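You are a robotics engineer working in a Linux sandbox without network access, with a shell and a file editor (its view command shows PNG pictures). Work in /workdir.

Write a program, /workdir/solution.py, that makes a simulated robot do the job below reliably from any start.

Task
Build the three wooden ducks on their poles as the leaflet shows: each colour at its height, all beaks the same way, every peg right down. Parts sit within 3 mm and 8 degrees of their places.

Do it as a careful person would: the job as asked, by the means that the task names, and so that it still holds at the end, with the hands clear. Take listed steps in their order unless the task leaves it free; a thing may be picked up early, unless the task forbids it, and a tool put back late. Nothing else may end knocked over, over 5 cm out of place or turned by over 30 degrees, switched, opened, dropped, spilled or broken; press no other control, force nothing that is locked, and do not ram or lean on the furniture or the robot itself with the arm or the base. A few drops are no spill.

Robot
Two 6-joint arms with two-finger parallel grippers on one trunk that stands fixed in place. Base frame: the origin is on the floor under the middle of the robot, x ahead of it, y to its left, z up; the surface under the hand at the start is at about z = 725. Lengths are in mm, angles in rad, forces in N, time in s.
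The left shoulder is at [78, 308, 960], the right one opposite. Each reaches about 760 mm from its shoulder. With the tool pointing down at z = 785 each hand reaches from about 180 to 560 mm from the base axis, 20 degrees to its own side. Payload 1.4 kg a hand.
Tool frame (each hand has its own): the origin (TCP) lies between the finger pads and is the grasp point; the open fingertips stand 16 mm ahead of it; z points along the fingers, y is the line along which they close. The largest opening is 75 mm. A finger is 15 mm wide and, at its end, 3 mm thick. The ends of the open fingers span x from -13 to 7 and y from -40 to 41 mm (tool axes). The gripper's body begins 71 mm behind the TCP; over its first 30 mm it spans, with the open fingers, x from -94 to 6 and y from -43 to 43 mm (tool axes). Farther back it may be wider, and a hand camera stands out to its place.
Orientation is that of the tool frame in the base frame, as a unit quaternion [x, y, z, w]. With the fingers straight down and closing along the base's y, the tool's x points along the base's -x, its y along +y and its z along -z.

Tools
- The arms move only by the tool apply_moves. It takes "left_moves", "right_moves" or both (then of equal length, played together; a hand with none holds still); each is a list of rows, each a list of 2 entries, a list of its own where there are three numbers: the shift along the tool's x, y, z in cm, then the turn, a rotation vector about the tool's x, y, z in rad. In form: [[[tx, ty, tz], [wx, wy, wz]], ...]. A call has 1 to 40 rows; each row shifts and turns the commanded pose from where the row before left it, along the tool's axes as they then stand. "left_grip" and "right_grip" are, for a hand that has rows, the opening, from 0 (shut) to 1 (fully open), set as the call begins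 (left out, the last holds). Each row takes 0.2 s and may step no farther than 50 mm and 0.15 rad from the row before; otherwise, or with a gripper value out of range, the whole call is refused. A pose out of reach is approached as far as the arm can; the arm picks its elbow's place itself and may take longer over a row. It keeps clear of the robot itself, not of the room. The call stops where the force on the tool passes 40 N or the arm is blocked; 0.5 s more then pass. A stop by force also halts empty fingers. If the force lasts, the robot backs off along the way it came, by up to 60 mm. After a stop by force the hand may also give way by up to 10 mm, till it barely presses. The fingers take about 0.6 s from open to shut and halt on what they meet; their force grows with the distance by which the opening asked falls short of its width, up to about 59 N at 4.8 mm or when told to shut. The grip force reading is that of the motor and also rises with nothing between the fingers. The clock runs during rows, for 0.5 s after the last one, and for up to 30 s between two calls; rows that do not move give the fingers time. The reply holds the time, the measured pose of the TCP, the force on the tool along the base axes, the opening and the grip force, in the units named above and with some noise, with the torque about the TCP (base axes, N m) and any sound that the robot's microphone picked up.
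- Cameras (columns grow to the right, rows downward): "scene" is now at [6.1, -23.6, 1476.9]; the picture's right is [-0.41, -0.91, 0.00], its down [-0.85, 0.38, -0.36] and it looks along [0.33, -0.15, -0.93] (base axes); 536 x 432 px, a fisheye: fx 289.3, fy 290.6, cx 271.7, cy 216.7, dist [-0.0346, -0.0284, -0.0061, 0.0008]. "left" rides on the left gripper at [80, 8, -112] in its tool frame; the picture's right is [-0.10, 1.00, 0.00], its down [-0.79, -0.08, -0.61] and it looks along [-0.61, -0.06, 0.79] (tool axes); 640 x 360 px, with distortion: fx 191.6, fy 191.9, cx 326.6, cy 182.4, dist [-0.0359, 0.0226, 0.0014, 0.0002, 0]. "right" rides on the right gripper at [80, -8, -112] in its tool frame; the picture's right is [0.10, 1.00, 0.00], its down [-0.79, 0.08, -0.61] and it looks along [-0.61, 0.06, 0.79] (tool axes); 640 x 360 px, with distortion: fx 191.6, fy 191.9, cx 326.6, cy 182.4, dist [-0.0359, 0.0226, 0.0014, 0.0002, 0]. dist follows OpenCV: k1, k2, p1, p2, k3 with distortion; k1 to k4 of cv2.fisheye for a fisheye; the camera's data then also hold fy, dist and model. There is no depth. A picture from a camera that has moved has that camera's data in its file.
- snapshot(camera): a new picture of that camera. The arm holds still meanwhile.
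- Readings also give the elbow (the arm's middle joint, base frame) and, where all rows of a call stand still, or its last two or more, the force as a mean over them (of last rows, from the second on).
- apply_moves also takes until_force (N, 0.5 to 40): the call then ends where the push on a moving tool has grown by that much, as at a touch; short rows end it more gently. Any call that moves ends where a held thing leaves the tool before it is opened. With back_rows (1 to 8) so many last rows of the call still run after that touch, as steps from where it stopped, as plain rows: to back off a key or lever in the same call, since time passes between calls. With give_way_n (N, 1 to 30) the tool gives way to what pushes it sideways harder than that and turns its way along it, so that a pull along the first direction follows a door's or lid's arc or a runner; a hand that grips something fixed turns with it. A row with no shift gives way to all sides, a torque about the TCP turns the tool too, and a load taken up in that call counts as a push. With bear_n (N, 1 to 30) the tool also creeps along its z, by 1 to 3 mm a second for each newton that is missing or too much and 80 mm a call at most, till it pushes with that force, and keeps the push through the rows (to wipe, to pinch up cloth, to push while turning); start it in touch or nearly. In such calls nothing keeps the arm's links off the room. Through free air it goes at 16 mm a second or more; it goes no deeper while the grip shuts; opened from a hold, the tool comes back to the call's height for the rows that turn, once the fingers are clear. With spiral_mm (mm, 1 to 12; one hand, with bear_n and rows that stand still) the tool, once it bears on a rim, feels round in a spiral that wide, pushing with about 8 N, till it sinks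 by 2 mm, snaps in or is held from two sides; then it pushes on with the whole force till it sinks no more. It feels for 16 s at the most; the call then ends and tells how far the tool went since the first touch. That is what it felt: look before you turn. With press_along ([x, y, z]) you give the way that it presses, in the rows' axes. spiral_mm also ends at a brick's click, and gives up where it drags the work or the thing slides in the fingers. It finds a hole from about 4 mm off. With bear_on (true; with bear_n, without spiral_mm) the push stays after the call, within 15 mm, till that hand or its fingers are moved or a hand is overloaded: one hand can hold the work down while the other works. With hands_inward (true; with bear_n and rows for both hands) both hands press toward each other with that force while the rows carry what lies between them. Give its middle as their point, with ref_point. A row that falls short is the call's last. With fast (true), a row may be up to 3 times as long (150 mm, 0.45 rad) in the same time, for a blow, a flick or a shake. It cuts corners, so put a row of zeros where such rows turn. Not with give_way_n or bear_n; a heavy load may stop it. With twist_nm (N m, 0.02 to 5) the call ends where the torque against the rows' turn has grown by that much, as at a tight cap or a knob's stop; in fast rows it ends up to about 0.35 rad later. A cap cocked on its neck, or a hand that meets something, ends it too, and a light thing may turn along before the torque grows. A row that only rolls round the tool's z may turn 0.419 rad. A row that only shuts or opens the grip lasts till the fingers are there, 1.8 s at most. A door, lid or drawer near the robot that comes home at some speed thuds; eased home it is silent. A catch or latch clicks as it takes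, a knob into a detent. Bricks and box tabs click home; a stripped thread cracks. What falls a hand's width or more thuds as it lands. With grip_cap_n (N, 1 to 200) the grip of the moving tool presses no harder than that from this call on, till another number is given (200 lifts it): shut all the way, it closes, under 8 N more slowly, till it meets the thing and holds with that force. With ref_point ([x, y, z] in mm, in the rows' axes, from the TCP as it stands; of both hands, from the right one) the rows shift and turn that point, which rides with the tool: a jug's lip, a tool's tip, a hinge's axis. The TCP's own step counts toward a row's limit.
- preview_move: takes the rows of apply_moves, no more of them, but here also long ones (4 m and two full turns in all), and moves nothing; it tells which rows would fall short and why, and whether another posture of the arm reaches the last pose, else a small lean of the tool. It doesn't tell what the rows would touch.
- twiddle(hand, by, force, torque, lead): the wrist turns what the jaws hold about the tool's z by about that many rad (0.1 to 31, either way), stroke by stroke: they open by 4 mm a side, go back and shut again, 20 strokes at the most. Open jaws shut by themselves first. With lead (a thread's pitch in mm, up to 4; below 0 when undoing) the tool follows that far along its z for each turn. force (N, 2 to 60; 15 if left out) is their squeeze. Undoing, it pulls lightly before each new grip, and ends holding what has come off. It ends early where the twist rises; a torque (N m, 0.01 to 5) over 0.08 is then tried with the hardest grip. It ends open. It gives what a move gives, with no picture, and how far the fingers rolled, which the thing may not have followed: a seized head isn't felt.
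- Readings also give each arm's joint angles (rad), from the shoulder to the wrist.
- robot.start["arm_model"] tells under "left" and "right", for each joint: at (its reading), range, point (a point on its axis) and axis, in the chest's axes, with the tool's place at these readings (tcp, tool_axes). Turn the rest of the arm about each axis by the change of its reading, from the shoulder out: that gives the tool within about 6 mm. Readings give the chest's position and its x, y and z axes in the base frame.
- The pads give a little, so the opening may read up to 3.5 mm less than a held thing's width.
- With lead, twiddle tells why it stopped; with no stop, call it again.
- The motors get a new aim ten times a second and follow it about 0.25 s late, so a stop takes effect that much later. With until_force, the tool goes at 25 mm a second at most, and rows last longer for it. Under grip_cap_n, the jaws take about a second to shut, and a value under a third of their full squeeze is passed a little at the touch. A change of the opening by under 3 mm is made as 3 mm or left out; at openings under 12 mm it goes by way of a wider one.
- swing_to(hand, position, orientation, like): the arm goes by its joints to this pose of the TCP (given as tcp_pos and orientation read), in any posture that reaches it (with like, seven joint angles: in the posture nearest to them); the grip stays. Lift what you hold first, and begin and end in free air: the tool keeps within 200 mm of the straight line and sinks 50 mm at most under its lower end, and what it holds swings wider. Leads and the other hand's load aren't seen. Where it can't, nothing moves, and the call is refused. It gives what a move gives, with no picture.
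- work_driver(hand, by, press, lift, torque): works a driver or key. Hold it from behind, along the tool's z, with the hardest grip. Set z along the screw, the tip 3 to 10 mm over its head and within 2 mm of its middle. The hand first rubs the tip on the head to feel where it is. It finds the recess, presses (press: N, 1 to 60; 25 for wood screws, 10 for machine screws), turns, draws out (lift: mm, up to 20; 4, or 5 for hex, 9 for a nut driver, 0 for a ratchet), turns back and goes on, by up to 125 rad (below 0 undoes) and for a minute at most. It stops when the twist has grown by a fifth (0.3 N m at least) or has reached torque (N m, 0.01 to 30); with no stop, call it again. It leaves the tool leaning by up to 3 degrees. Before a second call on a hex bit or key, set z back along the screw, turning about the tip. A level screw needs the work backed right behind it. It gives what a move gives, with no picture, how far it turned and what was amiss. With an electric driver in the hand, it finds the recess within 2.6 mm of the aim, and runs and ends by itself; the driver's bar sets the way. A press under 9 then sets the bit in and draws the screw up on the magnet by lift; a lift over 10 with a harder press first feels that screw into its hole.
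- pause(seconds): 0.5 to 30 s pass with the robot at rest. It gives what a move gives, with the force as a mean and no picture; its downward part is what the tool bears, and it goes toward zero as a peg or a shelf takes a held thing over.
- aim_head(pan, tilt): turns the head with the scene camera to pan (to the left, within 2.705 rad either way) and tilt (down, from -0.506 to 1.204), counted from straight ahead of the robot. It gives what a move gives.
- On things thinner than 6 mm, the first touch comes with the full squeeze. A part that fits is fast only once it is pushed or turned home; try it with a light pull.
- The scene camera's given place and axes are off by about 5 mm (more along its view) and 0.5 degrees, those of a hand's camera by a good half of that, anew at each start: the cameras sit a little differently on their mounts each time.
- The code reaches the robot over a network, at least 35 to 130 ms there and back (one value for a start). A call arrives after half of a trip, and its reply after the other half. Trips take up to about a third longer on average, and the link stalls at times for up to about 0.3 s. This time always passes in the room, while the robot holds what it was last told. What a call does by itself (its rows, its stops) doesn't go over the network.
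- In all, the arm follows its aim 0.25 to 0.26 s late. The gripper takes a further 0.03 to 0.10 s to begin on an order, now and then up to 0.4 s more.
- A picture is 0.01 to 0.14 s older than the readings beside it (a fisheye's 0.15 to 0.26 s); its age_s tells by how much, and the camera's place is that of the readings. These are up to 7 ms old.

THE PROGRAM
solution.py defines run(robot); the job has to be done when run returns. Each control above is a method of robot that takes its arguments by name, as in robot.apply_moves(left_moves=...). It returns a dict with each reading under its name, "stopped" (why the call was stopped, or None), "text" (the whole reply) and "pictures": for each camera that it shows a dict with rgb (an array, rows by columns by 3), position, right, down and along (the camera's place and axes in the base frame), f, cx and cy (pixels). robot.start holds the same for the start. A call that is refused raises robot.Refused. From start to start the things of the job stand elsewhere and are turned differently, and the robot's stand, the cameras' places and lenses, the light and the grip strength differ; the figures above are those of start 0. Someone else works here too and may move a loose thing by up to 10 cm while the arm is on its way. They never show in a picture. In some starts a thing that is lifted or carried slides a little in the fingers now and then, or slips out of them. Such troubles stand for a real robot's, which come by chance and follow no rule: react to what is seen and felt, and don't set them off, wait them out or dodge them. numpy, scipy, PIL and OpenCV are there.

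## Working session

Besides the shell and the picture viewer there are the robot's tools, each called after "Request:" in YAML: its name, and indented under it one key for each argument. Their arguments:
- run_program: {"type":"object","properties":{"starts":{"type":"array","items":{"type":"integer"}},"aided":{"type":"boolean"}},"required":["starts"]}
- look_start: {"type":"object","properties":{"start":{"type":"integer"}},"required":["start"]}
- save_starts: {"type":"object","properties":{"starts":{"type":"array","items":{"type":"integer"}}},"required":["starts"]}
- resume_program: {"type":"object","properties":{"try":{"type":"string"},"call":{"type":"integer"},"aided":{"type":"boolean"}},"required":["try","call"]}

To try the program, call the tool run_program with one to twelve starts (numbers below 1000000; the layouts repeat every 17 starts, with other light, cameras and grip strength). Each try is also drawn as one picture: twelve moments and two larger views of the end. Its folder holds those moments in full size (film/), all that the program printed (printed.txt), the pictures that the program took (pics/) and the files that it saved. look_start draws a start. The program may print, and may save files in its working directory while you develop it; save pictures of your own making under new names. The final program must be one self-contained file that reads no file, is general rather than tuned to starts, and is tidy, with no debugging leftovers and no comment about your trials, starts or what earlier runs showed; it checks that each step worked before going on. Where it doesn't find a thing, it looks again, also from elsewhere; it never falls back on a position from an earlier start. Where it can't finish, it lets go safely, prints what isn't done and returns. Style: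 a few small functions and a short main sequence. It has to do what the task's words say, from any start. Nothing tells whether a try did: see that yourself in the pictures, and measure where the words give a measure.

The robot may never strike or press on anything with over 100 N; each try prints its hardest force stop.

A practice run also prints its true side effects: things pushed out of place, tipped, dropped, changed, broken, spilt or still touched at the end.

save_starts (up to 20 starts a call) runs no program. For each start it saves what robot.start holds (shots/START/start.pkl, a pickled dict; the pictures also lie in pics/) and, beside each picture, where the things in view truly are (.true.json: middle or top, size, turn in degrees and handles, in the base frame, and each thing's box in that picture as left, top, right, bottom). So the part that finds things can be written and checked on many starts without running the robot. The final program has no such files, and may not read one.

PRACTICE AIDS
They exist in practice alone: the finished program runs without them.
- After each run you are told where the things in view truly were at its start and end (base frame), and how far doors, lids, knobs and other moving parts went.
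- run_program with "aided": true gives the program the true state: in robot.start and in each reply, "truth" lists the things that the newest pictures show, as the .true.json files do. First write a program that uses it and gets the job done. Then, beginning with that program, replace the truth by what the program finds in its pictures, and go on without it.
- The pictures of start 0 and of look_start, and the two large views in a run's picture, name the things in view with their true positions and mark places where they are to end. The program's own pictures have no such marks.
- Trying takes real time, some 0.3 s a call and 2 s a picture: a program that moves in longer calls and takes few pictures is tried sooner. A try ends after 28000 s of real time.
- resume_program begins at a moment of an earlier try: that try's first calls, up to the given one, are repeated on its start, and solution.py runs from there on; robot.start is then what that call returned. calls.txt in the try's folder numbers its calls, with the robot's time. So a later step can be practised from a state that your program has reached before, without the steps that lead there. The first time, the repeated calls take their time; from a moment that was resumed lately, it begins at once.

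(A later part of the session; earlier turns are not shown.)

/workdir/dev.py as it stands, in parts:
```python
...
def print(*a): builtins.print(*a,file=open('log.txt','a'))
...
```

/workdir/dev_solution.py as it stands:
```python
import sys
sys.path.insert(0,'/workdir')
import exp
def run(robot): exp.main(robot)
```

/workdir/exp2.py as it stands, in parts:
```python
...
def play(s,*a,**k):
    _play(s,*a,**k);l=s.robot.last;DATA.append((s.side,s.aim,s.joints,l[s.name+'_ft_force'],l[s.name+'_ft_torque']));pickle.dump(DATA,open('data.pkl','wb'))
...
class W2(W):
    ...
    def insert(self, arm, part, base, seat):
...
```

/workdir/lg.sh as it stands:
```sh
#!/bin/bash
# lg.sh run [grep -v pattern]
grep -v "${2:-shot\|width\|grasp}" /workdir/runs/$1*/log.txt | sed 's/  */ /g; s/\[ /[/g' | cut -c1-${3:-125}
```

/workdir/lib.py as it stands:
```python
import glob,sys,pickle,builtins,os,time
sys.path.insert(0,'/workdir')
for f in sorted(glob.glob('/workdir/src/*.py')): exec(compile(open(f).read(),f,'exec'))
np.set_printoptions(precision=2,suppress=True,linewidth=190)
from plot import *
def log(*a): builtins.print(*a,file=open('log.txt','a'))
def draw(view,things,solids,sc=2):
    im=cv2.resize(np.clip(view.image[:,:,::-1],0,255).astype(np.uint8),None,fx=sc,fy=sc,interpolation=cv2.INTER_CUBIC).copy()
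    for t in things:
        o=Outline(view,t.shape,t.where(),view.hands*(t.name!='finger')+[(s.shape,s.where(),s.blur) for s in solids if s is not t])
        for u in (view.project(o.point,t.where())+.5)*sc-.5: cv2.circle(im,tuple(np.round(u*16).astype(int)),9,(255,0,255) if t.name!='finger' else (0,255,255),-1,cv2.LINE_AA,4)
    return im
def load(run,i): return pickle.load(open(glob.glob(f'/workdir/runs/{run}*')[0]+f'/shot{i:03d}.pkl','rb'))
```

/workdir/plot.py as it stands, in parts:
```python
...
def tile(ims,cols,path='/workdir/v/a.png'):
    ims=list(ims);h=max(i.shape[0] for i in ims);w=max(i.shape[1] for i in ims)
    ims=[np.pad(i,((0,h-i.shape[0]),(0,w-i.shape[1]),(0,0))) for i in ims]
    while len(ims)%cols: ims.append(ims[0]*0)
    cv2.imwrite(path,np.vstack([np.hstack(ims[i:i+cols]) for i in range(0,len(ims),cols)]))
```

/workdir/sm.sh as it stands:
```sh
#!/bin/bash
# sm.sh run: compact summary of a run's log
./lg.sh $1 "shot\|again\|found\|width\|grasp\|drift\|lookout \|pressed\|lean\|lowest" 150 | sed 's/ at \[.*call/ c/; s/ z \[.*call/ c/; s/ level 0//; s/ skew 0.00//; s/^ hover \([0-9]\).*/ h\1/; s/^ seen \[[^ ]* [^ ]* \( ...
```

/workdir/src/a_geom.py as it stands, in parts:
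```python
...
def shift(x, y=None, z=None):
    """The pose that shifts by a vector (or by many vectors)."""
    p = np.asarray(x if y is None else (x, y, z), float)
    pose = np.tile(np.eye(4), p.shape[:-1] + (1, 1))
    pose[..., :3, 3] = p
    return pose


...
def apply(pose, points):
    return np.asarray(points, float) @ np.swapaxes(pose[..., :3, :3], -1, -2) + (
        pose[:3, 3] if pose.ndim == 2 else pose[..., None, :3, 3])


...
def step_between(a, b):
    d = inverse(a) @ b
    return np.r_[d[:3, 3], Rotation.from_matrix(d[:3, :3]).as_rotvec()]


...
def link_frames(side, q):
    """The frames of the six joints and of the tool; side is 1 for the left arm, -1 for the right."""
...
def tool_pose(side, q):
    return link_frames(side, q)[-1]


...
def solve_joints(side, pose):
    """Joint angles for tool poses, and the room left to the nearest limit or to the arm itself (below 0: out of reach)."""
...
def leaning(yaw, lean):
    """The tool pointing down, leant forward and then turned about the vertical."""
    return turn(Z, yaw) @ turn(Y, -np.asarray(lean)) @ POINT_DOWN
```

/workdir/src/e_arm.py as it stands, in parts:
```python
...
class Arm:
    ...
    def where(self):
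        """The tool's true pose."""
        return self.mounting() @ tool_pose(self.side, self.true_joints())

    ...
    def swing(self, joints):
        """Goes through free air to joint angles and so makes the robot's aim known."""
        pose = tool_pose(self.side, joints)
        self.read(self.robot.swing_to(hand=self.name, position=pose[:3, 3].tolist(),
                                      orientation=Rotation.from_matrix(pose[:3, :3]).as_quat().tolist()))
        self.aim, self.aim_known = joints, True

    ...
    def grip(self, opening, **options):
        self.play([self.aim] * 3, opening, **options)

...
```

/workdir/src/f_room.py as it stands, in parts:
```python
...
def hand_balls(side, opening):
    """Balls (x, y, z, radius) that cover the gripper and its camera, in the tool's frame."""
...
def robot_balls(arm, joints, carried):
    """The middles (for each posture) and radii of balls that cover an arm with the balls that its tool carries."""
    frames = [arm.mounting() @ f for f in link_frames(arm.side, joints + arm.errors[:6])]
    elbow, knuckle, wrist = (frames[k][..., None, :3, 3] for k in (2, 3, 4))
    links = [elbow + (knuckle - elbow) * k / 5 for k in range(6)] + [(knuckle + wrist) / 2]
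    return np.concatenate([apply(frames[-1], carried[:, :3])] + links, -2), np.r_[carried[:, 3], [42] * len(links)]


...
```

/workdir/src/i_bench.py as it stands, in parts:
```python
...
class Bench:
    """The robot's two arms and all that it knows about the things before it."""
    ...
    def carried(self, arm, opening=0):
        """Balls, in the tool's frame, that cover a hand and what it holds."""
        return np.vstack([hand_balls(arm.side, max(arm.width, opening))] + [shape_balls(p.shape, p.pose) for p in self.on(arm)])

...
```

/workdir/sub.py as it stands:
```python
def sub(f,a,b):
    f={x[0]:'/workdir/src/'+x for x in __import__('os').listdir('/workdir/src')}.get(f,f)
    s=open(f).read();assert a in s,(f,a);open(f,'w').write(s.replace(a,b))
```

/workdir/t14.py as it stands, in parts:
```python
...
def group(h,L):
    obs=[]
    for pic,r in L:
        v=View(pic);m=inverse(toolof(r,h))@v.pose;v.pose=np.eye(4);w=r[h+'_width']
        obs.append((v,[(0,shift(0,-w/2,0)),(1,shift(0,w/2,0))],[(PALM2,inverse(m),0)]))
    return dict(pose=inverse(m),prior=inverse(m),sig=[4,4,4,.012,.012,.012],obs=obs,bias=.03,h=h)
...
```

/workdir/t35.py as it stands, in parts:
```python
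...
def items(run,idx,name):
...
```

```bash
cd /workdir; tail -qn1 runs/032*/log.txt; grep -h "TEXT\|STOP" runs/032*/log.txt | sed 's/TEXT [0-9]*//' | sed 's/[0-9.]\+/N/g' | sort | uniq -c | sort -rn | head -20; ./sm.sh 032_start5 260
```

```text
END calls 762 shots 337 real 2120 time 1834.7 cpu 412 MB 451
END calls 404 shots 177 real 976 time 932.9 cpu 260 MB 457
END calls 930 shots 377 real 2139 time 2445.2 cpu 663 MB 544
END calls 196 shots 82 real 524 time 457.1 cpu 128 MB 455
END calls 563 shots 247 real 1152 time 1309.2 cpu 247 MB 457
END calls 601 shots 273 real 1389 time 1440.6 cpu 379 MB 559
     12  right hand out of reach, approached as far as the arm can: row N (row N: the arm would meet the other arm; short by N mm and N rad)
      4  left hand out of reach, approached as far as the arm can: row N (row N: the arm would meet the other arm; short by N mm and N rad)
      1 STOP apply_moves stopped in row N (left hand): the held thing left the tool; the commanded pose is now the measured one
      1  stopped in row N (left hand): the held thing left the tool; the commanded pose is now the measured one
      1  heard: thud

P short pole right cost 1.9 c 34 TO 0 0.7 h1 s -10.74 S-11.73 OK0.91
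P middle pole left cost 0.1 c 67 TO 0 0.1 h6 s -5.41 S-10.88 OK0.83
P long pole left cost 0.3 c 110 roll long pole 6 1.07 -> 1.34 TO 0 0.0 h0 s s s -3.58 S-11.31 OK0.74
P red body left cost 1.0 c 145 TO 0 1.0 h0 s -5.08 S-11.1 OK0.84
P blue body left cost 2.3 level 1 c 179TEXT 180 right hand out of reach, approached as far as the arm can: row 3 (row 3: the arm would meet the other arm short by 18.0 mm and 0.052 rad)
  MISHAP the right arm did not get there: it fell short call 180
P blue body left cost 2.3 level 1 c 181TEXT 182 right hand out of reach, approached as far as the arm can: row 1 (row 1: the arm would meet the other arm short by 27.0 mm and 0.052 rad)
  MISHAP the right arm did not get there: it fell short call 182
P blue body left cost 2.3 level 1 c 183TEXT 184 right hand out of reach, approached as far as the arm can: row 1 (row 1: the arm would meet the other arm short by 27.0 mm and 0.052 rad)
  MISHAP the right arm did not get there: it fell short call 184
P blue body left cost 2.3 level 1 c 185TEXT 186 right hand out of reach, approached as far as the arm can: row 1 (row 1: the arm would meet the other arm short by 27.0 mm and 0.052 rad)
  MISHAP the right arm did not get there: it fell short call 186
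P blue body left cost 2.3 level 1 c 187TEXT 188 right hand out of reach, approached as far as the arm can: row 1 (row 1: the arm would meet the other arm short by 25.0 mm and 0.052 rad)
  MISHAP the right arm did not get there: it fell short call 188
P blue body left cost 2.3 level 1 c 189TEXT 190 right hand out of reach, approached as far as the arm can: row 1 (row 1: the arm would meet the other arm short by 29.0 mm and 0.052 rad)
  MISHAP the right arm did not get there: it fell short call 190
P blue body left cost 2.3 level 1 c 191TEXT 192 right hand out of reach, approached as far as the arm can: row 1 (row 1: the arm would meet the other arm short by 24.0 mm and 0.035 rad)
  MISHAP the right arm did not get there: it fell short call 192
P blue body left cost 2.3 level 1 c 193TEXT 194 right hand out of reach, approached as far as the arm can: row 1 (row 1: the arm would meet the other arm short by 26.0 mm and 0.052 rad)
  MISHAP the right arm did not get there: it fell short call 194
```

```bash
cd /workdir && grep -H "TEXT" runs/032*/log.txt | cut -c6-220; sed -n 176,184p runs/032_start5/calls.txt | cut -c1-400; ./sm.sh 032_start6 260 | cut -c1-260
```

```text
032_start2/log.txt:TEXT 173 left hand out of reach, approached as far as the arm can: row 38 (row 38: the arm would meet the other arm; short by 12.0 mm and 0.0 rad)
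032_start2/log.txt:TEXT 178 left hand out of reach, approached as far as the arm can: row 33 (row 33: the arm would meet the other arm; short by 22.0 mm and 0.017 rad)
032_start2/log.txt:TEXT 182 left hand out of reach, approached as far as the arm can: row 35 (row 35: the arm would meet the other arm; short by 10.0 mm and 0.0 rad)
032_start2/log.txt:TEXT 296 left hand out of reach, approached as far as the arm can: row 23 (row 23: the arm would meet the other arm; short by 26.0 mm and 0.052 rad)
032_start4/log.txt:TEXT 305 stopped in row 8 (left hand): the held thing left the tool; the commanded pose is now the measured one
032_start5/log.txt:TEXT 180 right hand out of reach, approached as far as the arm can: row 3 (row 3: the arm would meet the other arm; short by 18.0 mm and 0.052 rad)
032_start5/log.txt:TEXT 182 right hand out of reach, approached as far as the arm can: row 1 (row 1: the arm would meet the other arm; short by 27.0 mm and 0.052 rad)
032_start5/log.txt:TEXT 184 right hand out of reach, approached as far as the arm can: row 1 (row 1: the arm would meet the other arm; short by 27.0 mm and 0.052 rad)
032_start5/log.txt:TEXT 186 right hand out of reach, approached as far as the arm can: row 1 (row 1: the arm would meet the other arm; short by 27.0 mm and 0.052 rad)
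032_start5/log.txt:TEXT 188 right hand out of reach, approached as far as the arm can: row 1 (row 1: the arm would meet the other arm; short by 25.0 mm and 0.052 rad)
032_start5/log.txt:TEXT 190 right hand out of reach, approached as far as the arm can: row 1 (row 1: the arm would meet the other arm; short by 29.0 mm and 0.052 rad)
032_start5/log.txt:TEXT 192 right hand out of reach, approached as far as the arm can: row 1 (row 1: the arm would meet the other arm; short by 24.0 mm and 0.035 rad)
032_start5/log.txt:TEXT 194 right hand out of reach, approached as far as the arm can: row 1 (row 1: the arm would meet the other arm; short by 26.0 mm and 0.052 rad)
032_start6/log.txt:TEXT 170 right hand out of reach, approached as far as the arm can: row 36 (row 36: the arm would meet the other arm; short by 28.0 mm and 0.052 rad)
032_start6/log.txt:TEXT 174 right hand out of reach, approached as far as the arm can: row 37 (row 37: the arm would meet the other arm; short by 26.0 mm and 0.052 rad)
032_start6/log.txt:TEXT 178 right hand out of reach, approached as far as the arm can: row 36 (row 36: the arm would meet the other arm; short by 17.0 mm and 0.035 rad)
032_start6/log.txt:TEXT 182 right hand out of reach, approached as far as the arm can: row 37 (row 37: the arm would meet the other arm; short by 16.0 mm and 0.017 rad)
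032_start8/log.txt:TEXT 489 heard: thud
176 396.8 s apply_moves
177 399.4 s apply_moves
178 399.5 s snapshot
179 399.7 s snapshot
180 405.4 s apply_moves
181 406.6 s pause
182 411.3 s apply_moves
183 412.4 s pause
184 418.9 s apply_moves

P short pole left cost 0.4 c 39 TO 3 0.0 h3 s s s -2.51 S-11.77 OK0.72
P middle pole left cost 0.1 c 83 TO 0 0.0 h5 s -5.7 S-12.13 OK0.74
P long pole left cost 0.2 c 121 TO 0 0.0 h2 s s -4.09 S-11.99 OK0.78
P red body left cost 0.8 c 157 TO 0 0.7TEXT 170 right hand out of reach, approached as far as the arm can: row 36 (row 36: the arm would meet the other arm short by 28.0 mm and 0.052 rad)
  MISHAP the right arm did not get there: it fell short call 170 TO 0 0.7TEXT 174 right hand out of reach, approached as far as the arm can: row 37 (row 37: the arm would meet the other arm short by 26.0 mm and 0.052 rad)
  MISHAP the right arm did not get there: it fell short call 174 TO 0 0.7TEXT 178 right hand out of reach, approached as far as the arm can: row 36 (row 36: the arm would meet the other arm short by 17.0 mm and 0.035 rad)
  MISHAP the right arm did not get there: it fell short call 178 TO 0 0.7TEXT 182 right hand out of reach, approached as far as the arm can: row 37 (row 37: the arm would meet the other arm short by 16.0 mm and 0.017 rad)
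  MISHAP the right arm did not get there: it fell short call 182 TO 0 0.7 h5 -4.78 S-10.86 OK0.78
P blue body right cost 1.2 c 213 TO 0 0.7 h6 -8.84 S-11.3 OK0.81
P yellow body left cost 0.9 c 253
  MISHAP the yellow body is not where it was call 256 LOST yellow body
P yellow body left cost 1.1 c 268 TO 0 0.7 h0 -4.22 S-11.76 OK0.77
P neck left cost 0.2 c 304 TO 1 0.2 h2 -6.02 S-7.83 OK0.58
P neck right cost 0.6 c 342 TO 2 1.0 h2 -5.75 S-8.43 OK0.87
P neck right cost 1.0 c 375 TO 2 0.2
  MISHAP the neck has slid in the fingers, or its seat has moved call 392 TO 0 0.4 h0 s s -5.29 S-9.75 OK0.82
P head left cost 0.5 c 417 TO 0 0.2 h0 s -6.51 S-9.02 OK0.87
P head left cost 1.1 c 450 TO 0 0.7 h4 -5.21 S-9.39 OK0.87
P head left cost 2.0 level 1 c 486 TO 3 1.8
P head left cost 0.7 c 509 TO 0 0.2 h1 -4.58 S-9.02 OK0.93
```

View /workdir/runs/032_start5/film.png

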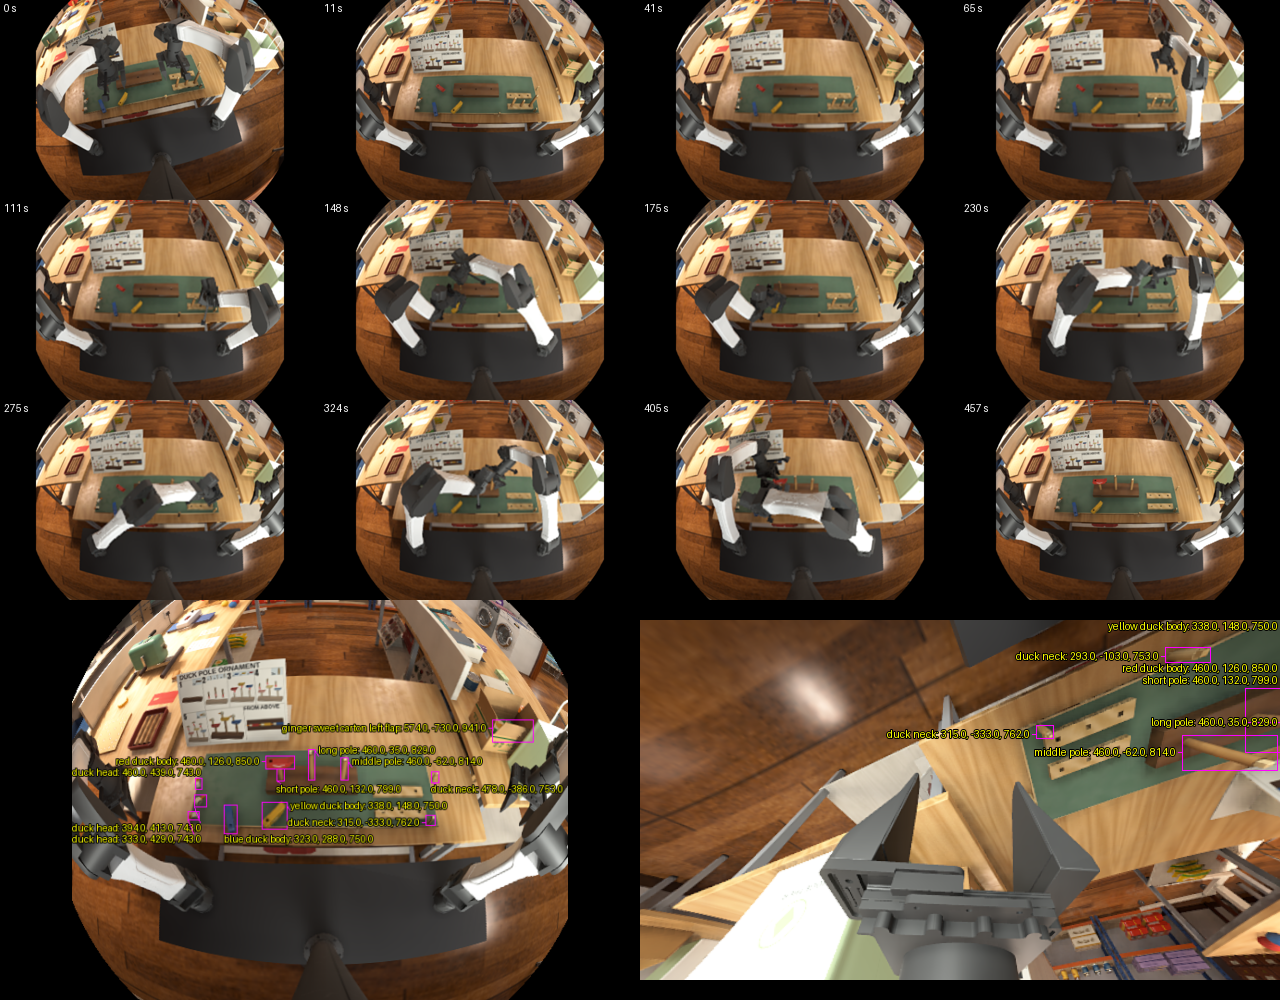

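```bash
cd /workdir && cat exp2.py | head -40; cat > exp3.py <<'EOF'
import lib
from lib import *
def main(robot):
    b=Bench(robot);L,R=b.arms;rng=np.random.default_rng(int(robot.start['left_tcp_pos'][0]));out=[]
    for a in b.arms: a.swing(a.joints);a.play([a.parking])
    def rand(a,near=None):
        while True:
            p=rng.uniform((330,-150,930),(620,150,1020)) if near is None else near+rng.normal(0,90,3)
            T=shift(p)@leaning(rng.uniform(-2,2),rng.uniform(-.4,1.4));q,room=solve_joints(a.side,T)
            if room>.1 and p[2]>800 and p[0]>230 and (near is not None or robot_balls(a,q,hand_balls(a.side,75))[0][:,2].min()>925): return q
    up=lambda a:solve_joints(a.side,shift(330,400*a.side,1080)@leaning(0,0.5))[0]
    for a in b.arms: a.play([up(a)])
    for k in range(10):
        A,B=(L,R) if k%2 else (R,L)
        A.play([rand(A)]*2,rng.choice([20,45,75]));B.grip(rng.choice([20,75]))
        for j in range(36):
            pts=robot_balls(A,A.joints,hand_balls(A.side,75))[0];near=pts[-rng.integers(1,14)]
            q=np.linspace(B.aim,rand(B,near),81);q=np.r_[q[:20:5],q[20:50:3],q[50:76]];P=tool_pose(B.side,q[:41])
            rows=[(step_between(x,y).reshape(2,3)*[[.1],[1]]).tolist() for x,y in zip(P,P[1:])]
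            try: t=robot.preview_move(**{B.name+'_moves':rows})['text']
            except robot.Refused as e: t='REFUSED '+str(e)
            out.append(dict(A=A.side,qa=A.joints,aim=A.aim,wa=A.width,wb=B.width,q=q[:41],text=t))
        A.play([up(A)])
    pickle.dump(out,open('pv.pkl','wb'))
EOF
cat > solution.py <<'EOF'
import sys
sys.path.insert(0,'/workdir')
import exp3
def run(robot): exp3.main(robot)
EOF
```

```text
from exp import *
DATA=[]
_play=Arm.play
def play(s,*a,**k):
    _play(s,*a,**k);l=s.robot.last;DATA.append((s.side,s.aim,s.joints,l[s.name+'_ft_force'],l[s.name+'_ft_torque']));pickle.dump(DATA,open('data.pkl','wb'))
Arm.play=play
class W2(W):
    N=8
    def insert(self, arm, part, base, seat):
        peg = part.kind.peg
        def place():
            pose = base.where() @ seat
            return pose @ turn(step_between(pose, self.stand.where() @ turn(Z, np.pi / 2))[3:] / 2)
        def target(gap): return shift(0, 0, peg + gap) @ place() @ inverse(part.pose)
        def offset(): return (part.where() - base.where() @ seat)[:3, 3] - peg * Z
        def twist(): return np.degrees(step_between(base.where() @ seat, part.where())[3:])
        def look():
            for eye in eyes: self.look(eye)
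        def tru():
            return ' '.join('%s %d %d'%(np.array(t['centre'],int),t['yaw'],t['tilt']) for t in self.robot.truth or [] if (np.hypot(*(np.array(t['centre'])-part.where()[:3,3])[:2])<45 and t['name']==part.name))
        self.reach(arm, target(HOVER))
        eyes = self.post_lookout(arm, place()[:3, 3], [target(3), target(-peg), target(45), backed_off(target(-peg), APPROACH)], part, base)
        look()
        rng=np.random.default_rng(1)
        arm.stroke(target(12), 20 * Z)
        look()
        for attempt in range(self.N+3):
            off=rng.uniform(-1.5,1.5,2)*(attempt<self.N-1)
            for k in range(3):
                arm.stroke(shift(*off,0)@target(3), 20 * Z, 0.6)
                self.settle(base)
                look()
                if np.hypot(*(offset()[:2]-off)) < 1.3 and offset()[2]>0.5: break
            log("hover", offset().round(1), twist().round(1),'call',self.robot.calls)
            hover=arm.aim
            arm.carry_on(-(offset()[2] + 1.5) * Z)
            self.shake(base);look();log("   peck", offset().round(1), twist().round(1))
            for force,radius in((1.5,2.5),(1.5,4.5)):
                if offset()[2]<-2.5: break
                arm.stir(place()[:3,3],force,radius);self.shake(base);self.belief.loosen(part,[0.2,0.05,0.2,0.003,0.02,0.003], inverse(part.pose) @ IN_GRIP)
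```

Request:
run_program:
  starts: [5,8]
  aided: true

```text
start 5: the program ran to its end; ended at 157 s after 396 calls; force stops 0; side effects: none; picture: runs/033_start5/film.png
truly, at the start (base frame, mm): short pole middle [350.0, -245.0, 783.0], turned -90.0 degrees; red duck body middle [474.0, 271.0, 750.0], turned -127.0 degrees; duck neck middle [293.0, -103.0, 753.0], turned 77.0 degrees; duck head middle [394.0, 413.0, 743.0], turned 144.0 degrees; long pole middle [350.0, -305.0, 813.0], turned -90.0 degrees; yellow duck body middle [338.0, 148.0, 750.0], turned -42.0 degrees; duck neck middle [315.0, -333.0, 762.0], turned -79.0 degrees; duck head middle [460.0, 439.0, 743.0], turned -160.0 degrees; middle pole middle [350.0, -185.0, 798.0], turned -90.0 degrees; blue duck body middle [323.0, 288.0, 750.0], turned 16.0 degrees; duck neck middle [478.0, -386.0, 753.0], turned -39.0 degrees; duck head middle [333.0, 429.0, 743.0], turned -81.0 degrees; walnut stand middle [460.0, 35.0, 749.0], turned -90.0 degrees; duck kit board middle [450.0, 35.0, 736.0], turned -90.0 degrees
truly, at the end (base frame, mm): short pole middle [350.0, -245.0, 783.0], turned -90.0 degrees; red duck body middle [474.0, 271.0, 750.0], turned -127.0 degrees; duck neck middle [293.0, -103.0, 753.0], turned 77.0 degrees; duck head middle [394.0, 413.0, 743.0], turned 144.0 degrees; long pole middle [350.0, -305.0, 813.0], turned -90.0 degrees; yellow duck body middle [338.0, 148.0, 750.0], turned -42.0 degrees; duck neck middle [315.0, -333.0, 762.0], turned -79.0 degrees; duck head middle [460.0, 439.0, 743.0], turned -160.0 degrees; middle pole middle [350.0, -185.0, 798.0], turned -90.0 degrees; blue duck body middle [323.0, 288.0, 750.0], turned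 16.0 degrees; duck neck middle [478.0, -386.0, 753.0], turned -39.0 degrees; duck head middle [333.0, 429.0, 743.0], turned -81.0 degrees; ginger sweet carton back flap middle [665.0, -596.0, 940.0], turned to 106.0 degrees (shut 0.0, open 108.0); ginger sweet carton left flap middle [574.0, -730.0, 941.0], turned to 100.0 degrees (shut 0.0, open 108.0)
truly, parts that move: ginger sweet carton left flap turns from 0 (shut) to 108 (open) degrees: 100 at the start, 100 to 100 on the way, 100 at the end; ginger sweet carton back flap turns from 0 (shut) to 108 (open) degrees: 106 at the start, 106 to 106 on the way, 106 at the end

start 8: the program ran to its end; ended at 159 s after 396 calls; force stops 0; side effects: none; picture: runs/033_start8/film.png
truly, at the start (base frame, mm): short pole middle [400.0, -295.0, 783.0], turned -90.0 degrees; red duck body middle [489.0, 284.0, 750.0], turned 175.0 degrees; duck neck middle [359.0, -34.0, 762.0], turned -19.0 degrees; duck head middle [342.0, 242.0, 734.0], turned -100.0 degrees; long pole middle [400.0, -355.0, 813.0], turned -90.0 degrees; yellow duck body middle [384.0, 67.0, 750.0], turned 0.0 degrees; duck neck middle [534.0, -357.0, 762.0], turned -134.0 degrees; duck head middle [359.0, 333.0, 743.0], turned -118.0 degrees; middle pole middle [400.0, -235.0, 798.0], turned -90.0 degrees; blue duck body middle [494.0, 222.0, 750.0], turned -15.0 degrees; duck neck middle [369.0, -432.0, 753.0], turned 27.0 degrees; duck head middle [388.0, 173.0, 743.0], turned 27.0 degrees; walnut stand middle [510.0, -15.0, 749.0], turned -90.0 degrees; duck kit board middle [500.0, -15.0, 736.0], turned -90.0 degrees
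truly, at the end (base frame, mm): short pole middle [400.0, -295.0, 783.0], turned -90.0 degrees; red duck body middle [489.0, 284.0, 750.0], turned 175.0 degrees; duck neck middle [359.0, -34.0, 762.0], turned -19.0 degrees; duck head middle [342.0, 242.0, 734.0], turned -100.0 degrees; long pole middle [400.0, -355.0, 813.0], turned -90.0 degrees; yellow duck body middle [384.0, 67.0, 750.0], turned 0.0 degrees; duck neck middle [534.0, -357.0, 762.0], turned -134.0 degrees; duck head middle [359.0, 333.0, 743.0], turned -118.0 degrees; middle pole middle [400.0, -235.0, 798.0], turned -90.0 degrees; blue duck body middle [494.0, 222.0, 750.0], turned -15.0 degrees; duck neck middle [369.0, -432.0, 753.0], turned 27.0 degrees; duck head middle [388.0, 173.0, 743.0], turned 27.0 degrees
```

```bash
cd /workdir && cp dev_solution.py solution.py; python3 - <<'EOF'
import pickle,glob,collections,re
D=sum([pickle.load(open(f,'rb')) for f in glob.glob('runs/033*/pv.pkl')],[])
print(len(D));c=collections.Counter(re.sub(r'[\d.]+','N',d['text'])[:110] for d in D)
for k,v in c.most_common(8): print(v,repr(k))
print([d['text'] for d in D if 'other arm' in d['text']][0][:900])
EOF
```

```text
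720
275 'every row is in reach'
16 'left hand would fall short: row N, N, N, N, N, N, N, N, N, N, N (row N: the arm would meet the other arm; shor'
16 'right hand would fall short: row N, N, N, N, N, N, N, N, N (row N: the arm would meet the other arm; short by '
15 'right hand would fall short: row N, N, N, N, N, N, N, N, N, N, N, N (row N: the arm would meet the other arm; '
13 'right hand would fall short: row N, N, N, N, N, N, N, N, N, N, N, N, N, N (row N: the arm would meet the other'
13 'right hand would fall short: row N, N, N, N, N, N, N, N, N, N, N (row N: the arm would meet the other arm; sho'
12 'left hand would fall short: row N, N, N, N, N, N, N, N, N, N, N, N, N, N, N, N, N, N, N (row N: the arm would '
12 'right hand would fall short: row N, N, N, N, N, N, N, N, N, N, N, N, N (row N: the arm would meet the other ar'
left hand would fall short: row 24, 25, 26, 27, 28, 29, 30, 31, 32, 33, 34, 35, 36, 37, 38, 39 (row 24: the arm would meet the other arm; short by 8.0 mm and 0.017 rad; no clear posture reaches the last pose from here)
```

```bash
cd /workdir && cat > t41.py <<'EOF'
from lib import *
import re
D=sum([pickle.load(open(f,'rb')) for f in glob.glob('runs/033*/pv.pkl')],[])
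class A0:
    errors=np.zeros(18)
    def __init__(s,side): s.side=side
    def mounting(s): return np.eye(4)
S=[]  # side, qa, qb, wa, wb, blocked
for d in D:
    t=d['text']
    if t.startswith('every'): rows=[]
    elif 'fall short' in t: rows=[int(v) for v in re.search(r'row ([\d, ]+) \(',t).group(1).split(',')]
    else: continue
    first=rows[0] if rows else 41
    for k in range(max(first-4,1),min(first,41)): S.append((d['A'],d['qa'],d['q'][k],d['wa'],d['wb'],0,d['aim']))
    if rows and 'other arm' in t.split('(')[1].split(';')[0]: S.append((d['A'],d['qa'],d['q'][first],d['wa'],d['wb'],1,d['aim']))
if __name__=='__main__':
    res=[]
    for s,qa,qb,wa,wb,bl,aim in S:
        ma,ra=robot_balls(A0(s),qa,hand_balls(s,wa));mb,rb=robot_balls(A0(-s),qb,hand_balls(-s,wb))
        G=cdist(ma,mb)-ra[:,None]-rb;i,j=np.unravel_index(G.argmin(),G.shape)
        nm=lambda i,n:'link%d'%(7-(n-i)) if n-i<=7 else 'cam' if n-i==8 else 'arm' if n-i<=12 else 'mot' if n-i<=15 else 'palm' if n-i<=31 else 'fing'
        res.append((bl,G.min(),nm(i,len(ra)),nm(j,len(rb))))
    g=np.array([r[1] for r in res if r[0]]);print(len(g),np.percentile(g,[0,5,25,50,75,90,95,99,100]))
    g=np.array([r[1] for r in res if not r[0]]);print(len(g),np.percentile(g,[0,1,5,25,50]))
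    import collections
    C=collections.defaultdict(list)
    for bl,g,a,b in res:
        if bl: C[tuple(sorted((a,b)))].append(g)
    for k,v in sorted(C.items(),key=lambda kv:-len(kv[1]))[:30]: print(k,len(v),np.percentile(v,[0,50,100]).round())
EOF
python3 t41.py
```

```text
Traceback (most recent call last):
  File "/workdir/t41.py", line 15, in <module>
    for k in range(max(first-4,1),min(first,41)): S.append((d['A'],d['qa'],d['q'][k],d['wa'],d['wb'],0,d['aim']))
                                                                           ~~~~~~^^^
IndexError: index 40 is out of bounds for axis 0 with size 40
```

```bash
cd /workdir && sed -i 's/else 41/else 40/; s/min(first,41)/min(first,40)/' t41.py && python3 t41.py
```

```text
445 [-47.96 -26.95 -11.13   7.59  34.36  47.61  54.    62.74  74.11]
2880 [-39.86 -26.96 -22.52   3.25  27.27]
('fing', 'palm') 128 [-28.   1.  67.]
('fing', 'mot') 89 [-48.  -1.  64.]
('fing', 'link6') 45 [-7. 25. 59.]
('palm', 'palm') 30 [-29. -19.  46.]
('fing', 'fing') 28 [-22.   2.  45.]
('mot', 'palm') 21 [-39.  25.  54.]
('link6', 'palm') 19 [-6. 34. 47.]
('fing', 'link5') 17 [ 2.  9. 46.]
('link5', 'palm') 14 [ 1. 31. 51.]
('link6', 'mot') 11 [19. 42. 64.]
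('cam', 'palm') 7 [-27.  -7.  34.]
('link5', 'mot') 6 [ 5. 38. 63.]
('cam', 'fing') 6 [-22.  -9.   5.]
('arm', 'palm') 5 [-8. -5. 23.]
('cam', 'mot') 4 [-13.   5.  51.]
('fing', 'link4') 3 [ 1.  2. 17.]
('fing', 'link3') 3 [-4.  2.  5.]
('cam', 'link5') 2 [-3.  3.  9.]
('mot', 'mot') 2 [59. 60. 61.]
('arm', 'fing') 2 [13. 27. 42.]
('cam', 'cam') 1 [74. 74. 74.]
('link6', 'link6') 1 [50. 50. 50.]
('link4', 'palm') 1 [11. 11. 11.]
```

```bash
cd /workdir && cat > t42.py <<'EOF'
from t41 import *
from scipy.optimize import least_squares
keep=[k for k in range(len(S)) if S[k][5] or (k+1<len(S) and S[k+1][5]) or k%4==0]
S=[S[k] for k in keep]
sd=np.array([s[0] for s in S]);bl=np.array([s[5] for s in S]);print(len(S),bl.sum())
def frames(side,q): return np.array([np.array(link_frames(s,x)) for s,x in zip(side,q)])
FA=frames(sd,[s[1] for s in S]);FB=frames(-sd,[s[2] for s in S])
WA=np.array([s[3] for s in S]);WB=np.array([s[4] for s in S])
# balls: frame index, xyz, r
init=[(6,0,0,0,25),(6,-20,0,-40,35),(6,-44,30,-80,35),(6,-44,-30,-80,35),(6,-44,0,-125,40),(6,80,0,-116,35),(6,20,0,-116,30),(4,0,0,0,45),(3,0,0,0,45),(2,190,0,50,45),(2,120,0,40,45),(2,50,0,20,45),(6,-90,0,-80,25)]
fi=[b[0] for b in init];x0=np.array([b[1:] for b in init],float)
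def pts(F,side,P):
    p=np.tile(P[None,:,:3],(len(F),1,1));p[:,:,1]*=side[:,None]
    return np.einsum('nkij,nkj->nki',F[:,fi,:3,:3],p)+F[:,fi,:3,3]
def gap(x):
    P=x.reshape(-1,4);a=pts(FA,sd,P);b=pts(FB,-sd,P)
    G=(np.linalg.norm(a[:,:,None]-b[:,None],axis=-1)-P[:,3][:,None]-P[:,3]).reshape(len(a),-1)
    m=G.min(1);return m-2*np.log(np.exp(-(G-m[:,None])/2).sum(1))
def res(x):
    g=gap(x);return np.r_[np.logaddexp(0,np.where(bl,g,-g)/2)*2,(x-x0.ravel())*.05]
r=least_squares(res,x0.ravel(),loss='soft_l1',f_scale=5,max_nfev=80)
print(np.c_[fi,r.x.reshape(-1,4)].round());g=gap(r.x)
print(np.percentile(g[bl==1],[0,5,25,50,75,90,95,99,100]),np.percentile(g[bl==0],[0,1,5,25,50]))
EOF
time python3 t42.py
```

```text
1499 445Traceback (most recent call last):
  File "/workdir/t42.py", line 21, in <module>
    r=least_squares(res,x0.ravel(),loss='soft_l1',f_scale=5,max_nfev=80)
    return func(*args, **kwargs)
    vector_fun = VectorFunction(
        fun_wrapped,
    ...<6 lines>...
        workers=workers
    )
    self._update_fun()
    ~~~~~~~~~~~~~~~~^^
    self.f = self.fun_wrapped(xp_copy(self.x))
             ~~~~~~~~~~~~~~~~^^^^^^^^^^^^^^^^^
    return np.atleast_1d(self.fun(x))
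                         ~~~~~~~~^^^
    return self.f(x, *self.args, **self.kwargs)
           ~~~~~~^^^^^^^^^^^^^^^^^^^^^^^^^^^^^^
  File "/workdir/t42.py", line 20, in res
    g=gap(x);return np.r_[np.logaddexp(0,np.where(bl,g,-g)/2)*2,(x-x0.ravel())*.05]
  File "/workdir/t42.py", line 16, in gap
    P=x.reshape(-1,4);a=pts(FA,sd,P);b=pts(FB,-sd,P)
                        ~~~^^^^^^^^^
  File "/workdir/t42.py", line 14, in pts
    return np.einsum('nkij,nkj->nki',F[:,fi,:3,:3],p)+F[:,fi,:3,3]
           ~~~~~~~~~~~~~~~~~~~~~~~~~~~~~~~~~~~~~~~~~~^~~~~~~~~~~~~
ValueError: operands could not be broadcast together with shapes (1499,13,3) (13,1499,3) 

real	0m1.546s
user	0m1.613s
sys	0m0.091s
```

```bash
cd /workdir && sed -i "s/return np.einsum('nkij,nkj->nki',F\[:,fi,:3,:3\],p)+F\[:,fi,:3,3\]/F=F[:,fi];return np.einsum('nkij,nkj->nki',F[...,:3,:3],p)+F[...,:3,3]/" t42.py && time python3 t42.py
```

```text
1499 445
[[   6.   -8.  -31.    6.    6.]
 [   6.  -19.   22.   -9.   12.]
 [   6.  -78.   21.  -48.    7.]
 [   6.  -28.  -62.  -65.    7.]
 [   6.  -48.    4. -160.   38.]
 [   6.   71.    1. -123.   11.]
 [   6.    0.  -13. -102.    9.]
 [   4.   62.    0.    3.   38.]
 [   3.   -5.    2.    2.   53.]
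 [   2.  177.   22.   62.   60.]
 [   2.  117.    1.   45.   38.]
 [   2.   48.    0.   20.   44.]
 [   6.  -86.  -41.  -58.   11.]]
[-33.62 -16.48  -7.24  -1.69   3.35   8.71  11.57  16.7   33.28] [-26.7  -16.62  -5.45   1.96   8.73]
real	1m30.594s
user	1m22.157s
sys	0m15.221s
```

```bash
cd /workdir && cat > t43.py <<'EOF'
from t41 import *
def balls(side,q,w,extra):
    F=link_frames(side,q);h=hand_balls(side,w)
    elbow,kn=F[2][:3,3],F[3][:3,3]
    P=[apply(F[6],h[:,:3])]+[(elbow+(kn-elbow)*k/5)[None] for k in range(5)]+[apply(F[f],[[x,y*side,z]]) for f,x,y,z,r in extra]
    return np.vstack(P),np.r_[h[:,3],[45,45,45,48,52],[e[4] for e in extra]]
B=[s for s in S if s[5]];Fr=[S[k-1] for k in range(len(S)) if S[k][5]]
for extra in ([(3,0,0,0,53),(4,0,0,0,42),(4,62,0,0,38)],[(3,0,0,0,53),(4,0,0,0,42),(4,62,0,0,42),(3,50,0,-35,40)],[(3,0,0,0,53),(4,0,0,0,42),(4,62,0,0,42),(3,50,0,-35,40),(3,0,40,0,35),(3,0,-40,0,35)]):
  for L in (B,Fr):
    res=[]
    for s,qa,qb,wa,wb,bl,aim in L:
        ma,ra=balls(s,qa,wa,extra);mb,rb=balls(-s,qb,wb,extra);G=cdist(ma,mb)-ra[:,None]-rb;i,j=np.unravel_index(G.argmin(),G.shape);res.append((G.min(),i-len(ra),j-len(rb)))
    res=np.array(res);print(np.percentile(res[:,0],[0,5,25,50,75,90,95,99,100]).round(), res[np.argsort(-res[:,0])[:6]].round().astype(int).tolist() if L is B else '')
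EOF
python3 t43.py
```

```text
[-48. -27. -15.  -7.  -1.   3.   5.  11.  16.] [[16, -1, -29], [14, -29, -52], [13, -1, -97], [12, -1, -42], [12, -39, -1], [10, -1, -32]]
[-40. -24. -10.  -0.   6.  10.  13.  22.  26.] 
[-51. -28. -18. -10.  -5.  -0.   2.   6.  13.] [[13, -2, -41], [12, -2, -30], [8, -40, -2], [7, -3, -100], [6, -4, -30], [6, -2, -33]]
[-47. -24. -11.  -4.   2.   7.   9.  18.  22.] 
[-51. -29. -19. -12.  -6.  -1.   1.   5.  13.] [[13, -4, -43], [12, -4, -32], [8, -42, -4], [6, -4, -35], [5, -4, -42], [5, -4, -43]]
[-47. -24. -14.  -6.   1.   6.   9.  18.  22.] 
```

```bash
cd /workdir && python3 - <<'EOF'
from sub import sub
sub('f','''    elbow, knuckle, wrist = (frames[k][..., None, :3, 3] for k in (2, 3, 4))
    links = [elbow + (knuckle - elbow) * k / 5 for k in range(6)] + [(knuckle + wrist) / 2]
    return np.concatenate([apply(frames[-1], carried[:, :3])] + links, -2), np.r_[carried[:, 3], [42] * len(links)]''',
'''    middles = [apply(frames[k], balls[:, :3]) for k, balls in ((-1, carried), (2, FOREARM_BALLS), (3, WRIST_BALLS))]
    return np.concatenate(middles, -2), np.r_[carried[:, 3], FOREARM_BALLS[:, 3], WRIST_BALLS[:, 3]]''')
sub('f','''def hand_balls(side''','''FOREARM_BALLS = np.linspace((0, 0, 0, 44), (245, 0, 60, 53), 6)
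WRIST_BALLS = np.array([(0, 0, -74, 40), (62, 0, -74, 40), (50, 0, -35, 38)])


def hand_balls(side''')
sub('f','''cdist(flat[near], others) - sizes).min(1) - radii[near])''','''cdist(flat[near], others) - sizes).min(1) - radii[near] - ARM_MARGIN)''')
sub('f','''FOREARM_BALLS = np''','''ARM_MARGIN = 8.0
FOREARM_BALLS = np''')
EOF
for s in 8 3; do echo == $s; ./sm.sh 032_start$s 330 | grep -v "no place" ; done
```

```text
== 8
 roll middle pole -27 1.22 -> 1.87 roll neck 42 1.66 -> 2.07 roll neck 42 1.26 -> 1.96 roll neck -39 0.74 -> 0.99
P short pole right cost 0.6 c 34 TO 3 0.0 h3 s -3.96 S-11.55 OK0.80
P middle pole right cost 0.1 c 69 roll middle pole 6 1.48 -> 1.75 TO 3 0.1 h2 s s s -3.71 S-11.59 OK0.86
P long pole right cost 0.3 c 117 TO 3 0.0 h2 s s s -2.72 S-11. OK0.68
P red body left cost 2.2 c 153 TO 0 1.7 h2 -4.05 S-9.42 OK0.83
P blue body left cost 2.3 c 189 TO 0 1.3 h0 -7.12 S-10.89 OK0.83
P yellow body left cost 1.0 c 221 TO 0 0.7 h0 -6.39 S-11.1 OK0.71
P neck right cost 0.2 c 253 TO 3 0.4 h1 -8.7 S-8.19 OK0.68
P neck left cost 0.8 c 286
  MISHAP the neck has moved call 295
P neck right cost 0.7 c 297
  MISHAP the neck is not where it was call 300 LOST neck
P neck right cost 1.0 c 313 TO 0 0.6 h0
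  MISHAP the neck or its seat is not where it should be call 336 LOST blue body

== 3
 roll long pole 9 0.86 -> 1.26 roll neck -9 1.45 -> 1.66 roll neck -9 1.50 -> 1.78
P short pole right cost 0.3 c 38 TO 3 0.0 h3 s s -4.51 S-11.41 OK0.83
P middle pole right cost 0.1 c 85 TO 3 0.0 h2 s s s -3.13 S-11.46 OK0.70
P long pole right cost 0.2 c 123 TO 3 0.0 h2 s s s -3.58 S-17.04 OK0.75
P red body right cost 1.8 c 160 TO 0 2.2 h2 s -9.35 S-9.85 OK0.69
P blue body left cost 2.7 level 1 c 197 TO 6 2.1
P blue body left cost 0.1 c 220 TO 0 0.3 h3 -11.1 S-11.09 OK0.79
P yellow body left cost 4.0 level 2 skew 0.26 c 257 TO 223 4.0
  MISHAP the yellow body has slid in the fingers call 272 TO 218 4.0
P yellow body left cost 2.9 level 1 c 285 TO 21 2.6
P yellow body left cost 0.5 c 307 TO 0 0.7 h3 s s -11.05 S-10.94 OK0.80
P neck right cost 0.2 c 347 TO 3 0.3 h2 -8.23 S-10.13
  MISHAP the neck has slid in the fingers, or its seat has moved call 387
```

```bash
cd /workdir && awk '/PICK neck left cost 0.8/,/no place/' runs/032_start8/log.txt | sed 's/  */ /g; s/\[ /[/g' | cut -c1-170 | head -120
```

```text
PICK neck left cost 0.8 level 0 skew 0.00 at [6.64 -0. 25.65] z [-0.28 -0.77 -0.58] call 286
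 again stand 0.66 -> 0.72
 shot 134 l [1.6 0.5 0.3] felt 0.99 stand 0.66 neck 0.72 t 1.1
 again stand 0.65 -> 0.69
 again neck 0.67 -> 0.77
 shot 135 l [0.4 0.4 0.8] felt 0.92 stand 0.65 neck 0.67 t 1.2
 again neck 0.60 -> 0.77
 shot 136 l [-0.1 0.3 -0.1] felt 0.80 stand 0.84 neck 0.77 t 0.9
 grasp miss [2.42 -1.47 -3.02] [-0.08 -0.46 -0.03]
 again neck 0.16 -> 0.49
 shot 137 l [0.2 0.1 0.1] felt 0.86 stand 0.83 neck 0.49 t 0.8
MISHAP the neck has moved call 295
PICK neck right cost 0.7 level 0 skew 0.00 at [-5.53 -1.48 26.73] z [0.07 0.71 -0.7 ] call 297
 again stand 0.55 -> 0.54
 again neck 0.18 -> 0.26
 shot 138 r [-0.6 -2.6 -0.2] felt 1.00 stand 0.55 neck 0.18 t 1.5
MISHAP the neck is not where it was call 300
 again neck 0.00 -> 0.06
 shot 139 r [-1. -1.2 -1. ] felt 0.98 stand 0.79 neck 0.00 t 1.3
 again neck 0.00 -> 0.07
 shot 140 r [0.6 -1.6 -0.4] felt 1.00 stand 0.87 neck 0.00 t 1.3
 LOST neck
 shot 141 l [1.6 0.6 0.8] felt 0.99 stand 0.95 t 0.5
 shot 142 r [-0.3 -0.6 -0.5] felt 1.00 stand 0.81 t 0.4
 shot 143 r [-0.4 -2. 0.2] felt 1.00 stand 0.69 t 0.5
 found neck 0.80 [298.88 -46.63 731.42] -0.02
PICK neck right cost 1.0 level 0 skew 0.00 at [-1.48 5.53 26.73] z [0.41 -0.48 -0.77] call 313
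 again neck 0.58 -> 0.72
 shot 144 r [-0.5 2.3 -1.1] felt 1.00 neck 0.72 t 0.6
 again neck 0.67 -> 0.58
 shot 145 r [0.2 0.3 -0.1] felt 0.88 neck 0.67 t 0.6
 shot 146 r [0.2 0.1 0.2] felt 0.80 neck 0.77 t 0.3
 grasp miss [-0.29 0.15 0.63] [0.11 -0.31 0.16]
 width 12.6 14
 shot 147 r [-0. 0.1 -0.2] felt 0.84 neck 0.70 t 0.3
TO 0 cost 0.6 [506.42 -94.08 892.81] z [0.67 0.16 -0.73] call 323
 lookout [-86.34 204.65 39.44] own [-139.73 -42.54 66.22]
 again neck 0.67 -> 0.57
 shot 148 lr [-0.1 1.1 -0.9] [-1.7 0.3 -1. ] felt 0.98 stand 0.82 middle p 0.88 blue bod 0.86 neck 0.67 t 1.7
 drift [-4.11 -1.78 -6.19]
 shot 150 lr [-0. 0.1 -0. ] [0.4 -2.1 -0.2] felt 0.96 stand 0.78 middle p 0.75 blue bod 0.80 neck 0.69 t 0.9
 again blue body 0.64 -> 0.65
 shot 152 lr [0. 0. -0.] [0.1 0.2 -0.4] felt 0.76 stand 0.72 middle p 0.75 blue bod 0.64 neck 0.69 t 1.5
 hover 0 [2.17 1.46 3.59] [-0.22 0.42 0. ] [-0.34 -0.07 0.73]
 lean [-6.78 -2.76 -8.5 ]
 again felt 0.64 -> 0.96
 again blue body 0.22 -> 0.24
 again middle pole 0.49 -> 0.33
 shot 154 lr [-1. 0.5 -1.7] [-0.4 0.3 -0.3] felt 0.96 stand 0.70 middle p 0.49 blue bod 0.22 neck 0.80 t 3.2
MISHAP the neck or its seat is not where it should be call 336
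 again felt 0.66 -> 0.67
 again blue body 0.03 -> 0.04
 shot 156 r [-1.2 1.5 -0.1] felt 0.66 stand 0.79 blue bod 0.03 t 1.1
 again blue body 0.02 -> 0.02
 shot 157 r [-1.4 -0.4 -1. ] felt 0.96 stand 0.71 blue bod 0.02 t 1.0
 LOST blue body
 again stand 0.65 -> 0.65
 shot 158 r [0.6 -1.3 0. ] felt 1.00 stand 0.65 t 1.0
 again stand 0.66 -> 0.65
 shot 159 r [0.7 -1.1 -1.3] felt 0.95 stand 0.66 t 0.8
 again stand 0.67 -> 0.68
 shot 160 r [-0.2 1. 0.5] felt 0.91 stand 0.67 t 1.0
 again stand 0.40 -> 0.41
 shot 161 r [-0.9 -0.4 -1.2] felt 0.88 stand 0.40 t 0.9
 shot 162 r [0.3 -2.5 -2.8] felt 0.99 stand 0.76 t 0.3
 shot 163 l [0.9 -0.6 1.9] felt 0.99 stand 0.69 t 0.3
 shot 164 l [1.5 0.5 1.1] felt 1.00 stand 0.82 t 0.4
 shot 165 l [0.5 -2.5 0.1] felt 0.99 stand 0.74 t 0.3
 shot 166 l [0.8 -0.2 1.6] felt 0.99 stand 0.85 t 0.5
 shot 167 l [0.5 -2.6 0.8] felt 1.00 stand 0.94 t 0.3
 shot 168 l [1.8 -0.6 0.2] felt 1.00 stand 0.79 t 0.5
 shot 169 r [0.5 0.3 0.9] felt 0.95 stand 0.73 t 0.5
 shot 170 r [0.2 1.3 -0.8] felt 0.89 stand 0.72 t 0.5
 shot 171 r [1. -0.9 -0.6] felt 0.80 stand 0.84 t 0.3
 shot 172 r [-0.3 -0.4 0.1] felt 0.77 stand 0.87 t 0.3
 again stand 0.52 -> 0.52
 shot 173 r [-0. 0.7 -0.1] felt 1.00 stand 0.52 t 1.0
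 shot 174 r [1.8 1.5 -0.3] felt 0.97 t 0.2
 again stand 0.59 -> 0.72
 shot 175 r [-0.1 -2. -0.8] felt 0.99 stand 0.72 t 0.9
 shot 176 l [0.9 0.5 1.1] felt 0.98 stand 0.85 t 0.7
 again stand 0.65 -> 0.68
 shot 177 l [0.7 -1.8 0. ] felt 1.00 stand 0.65 t 0.7
 shot 178 l [0.5 0.4 0.3] felt 1.00 stand 0.76 t 0.5
 shot 179 l [0.4 -1.3 0.9] felt 0.99 stand 0.74 t 0.4
 shot 180 l [0.9 1.6 0.2] felt 1.00 stand 0.91 t 0.3
 again stand 0.63 -> 0.75
 shot 181 l [0.2 -2.2 -0.3] felt 1.00 stand 0.75 t 1.0
 again stand 0.62 -> 0.63
 shot 182 r [0.1 -1.2 0.4] felt 1.00 stand 0.62 t 1.1
 again stand 0.46 -> 0.46
 shot 183 r [0. 0.2 0.9] felt 1.00 stand 0.46 t 0.9
 shot 184 r [-0.2 1.2 -0.6] felt 0.86 stand 0.72 t 0.1
 shot 185 r [0.5 -0.4 0. ] felt 0.86 stand 0.77 t 0.4
 again stand 0.58 -> 0.57
 shot 186 r [0.1 -0.9 -1.3] felt 1.00 stand 0.58 t 0.9
 shot 187 r [0.3 0.9 0.3] felt 0.80 stand 0.90 t 0.5
 again stand 0.47 -> 0.47
 shot 188 r [0.1 -0.5 -0.1] felt 1.00 stand 0.47 t 0.8
 shot 189 l [0.3 0.3 0.8] felt 1.00 stand 0.76 t 0.4
 shot 190 l [0.1 -1.8 -0.2] felt 0.99 stand 0.79 t 0.3
 shot 191 l [0.5 -0.9 0.9] felt 0.99 stand 0.87 t 0.5
 again stand 0.58 -> 0.59
 shot 192 l [1.4 1.5 0.6] felt 1.00 stand 0.58 t 0.9
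 shot 193 l [-1.2 -1.2 0.3] felt 0.99 stand 0.82 t 0.5
 again stand 0.62 -> 0.64
 shot 194 l [0.2 -1. 0.2] felt 1.00 stand 0.62 t 0.7
 shot 195 r [0.2 -0.2 0.9] felt 0.88 stand 0.87 t 0.4
 shot 196 r [-0.1 1. -0.1] felt 0.92 stand 0.74 t 0.3
 shot 197 r [-0. -0.8 0.3] felt 0.89 stand 0.83 t 0.3
 shot 198 r [1. -0.5 -0.5] felt 1.00 t 0.2
 shot 199 r [0.7 -0.6 -0.3] felt 0.96 stand 0.88 t 0.5
 shot 200 r [-0.2 0.2 -0.1] felt 0.92 stand 0.75 t 0.3
 shot 201 r [-0.4 1.6 -0.3] felt 0.83 stand 0.71 t 0.4
MISHAP there is no place to lay the neck down call 437
```

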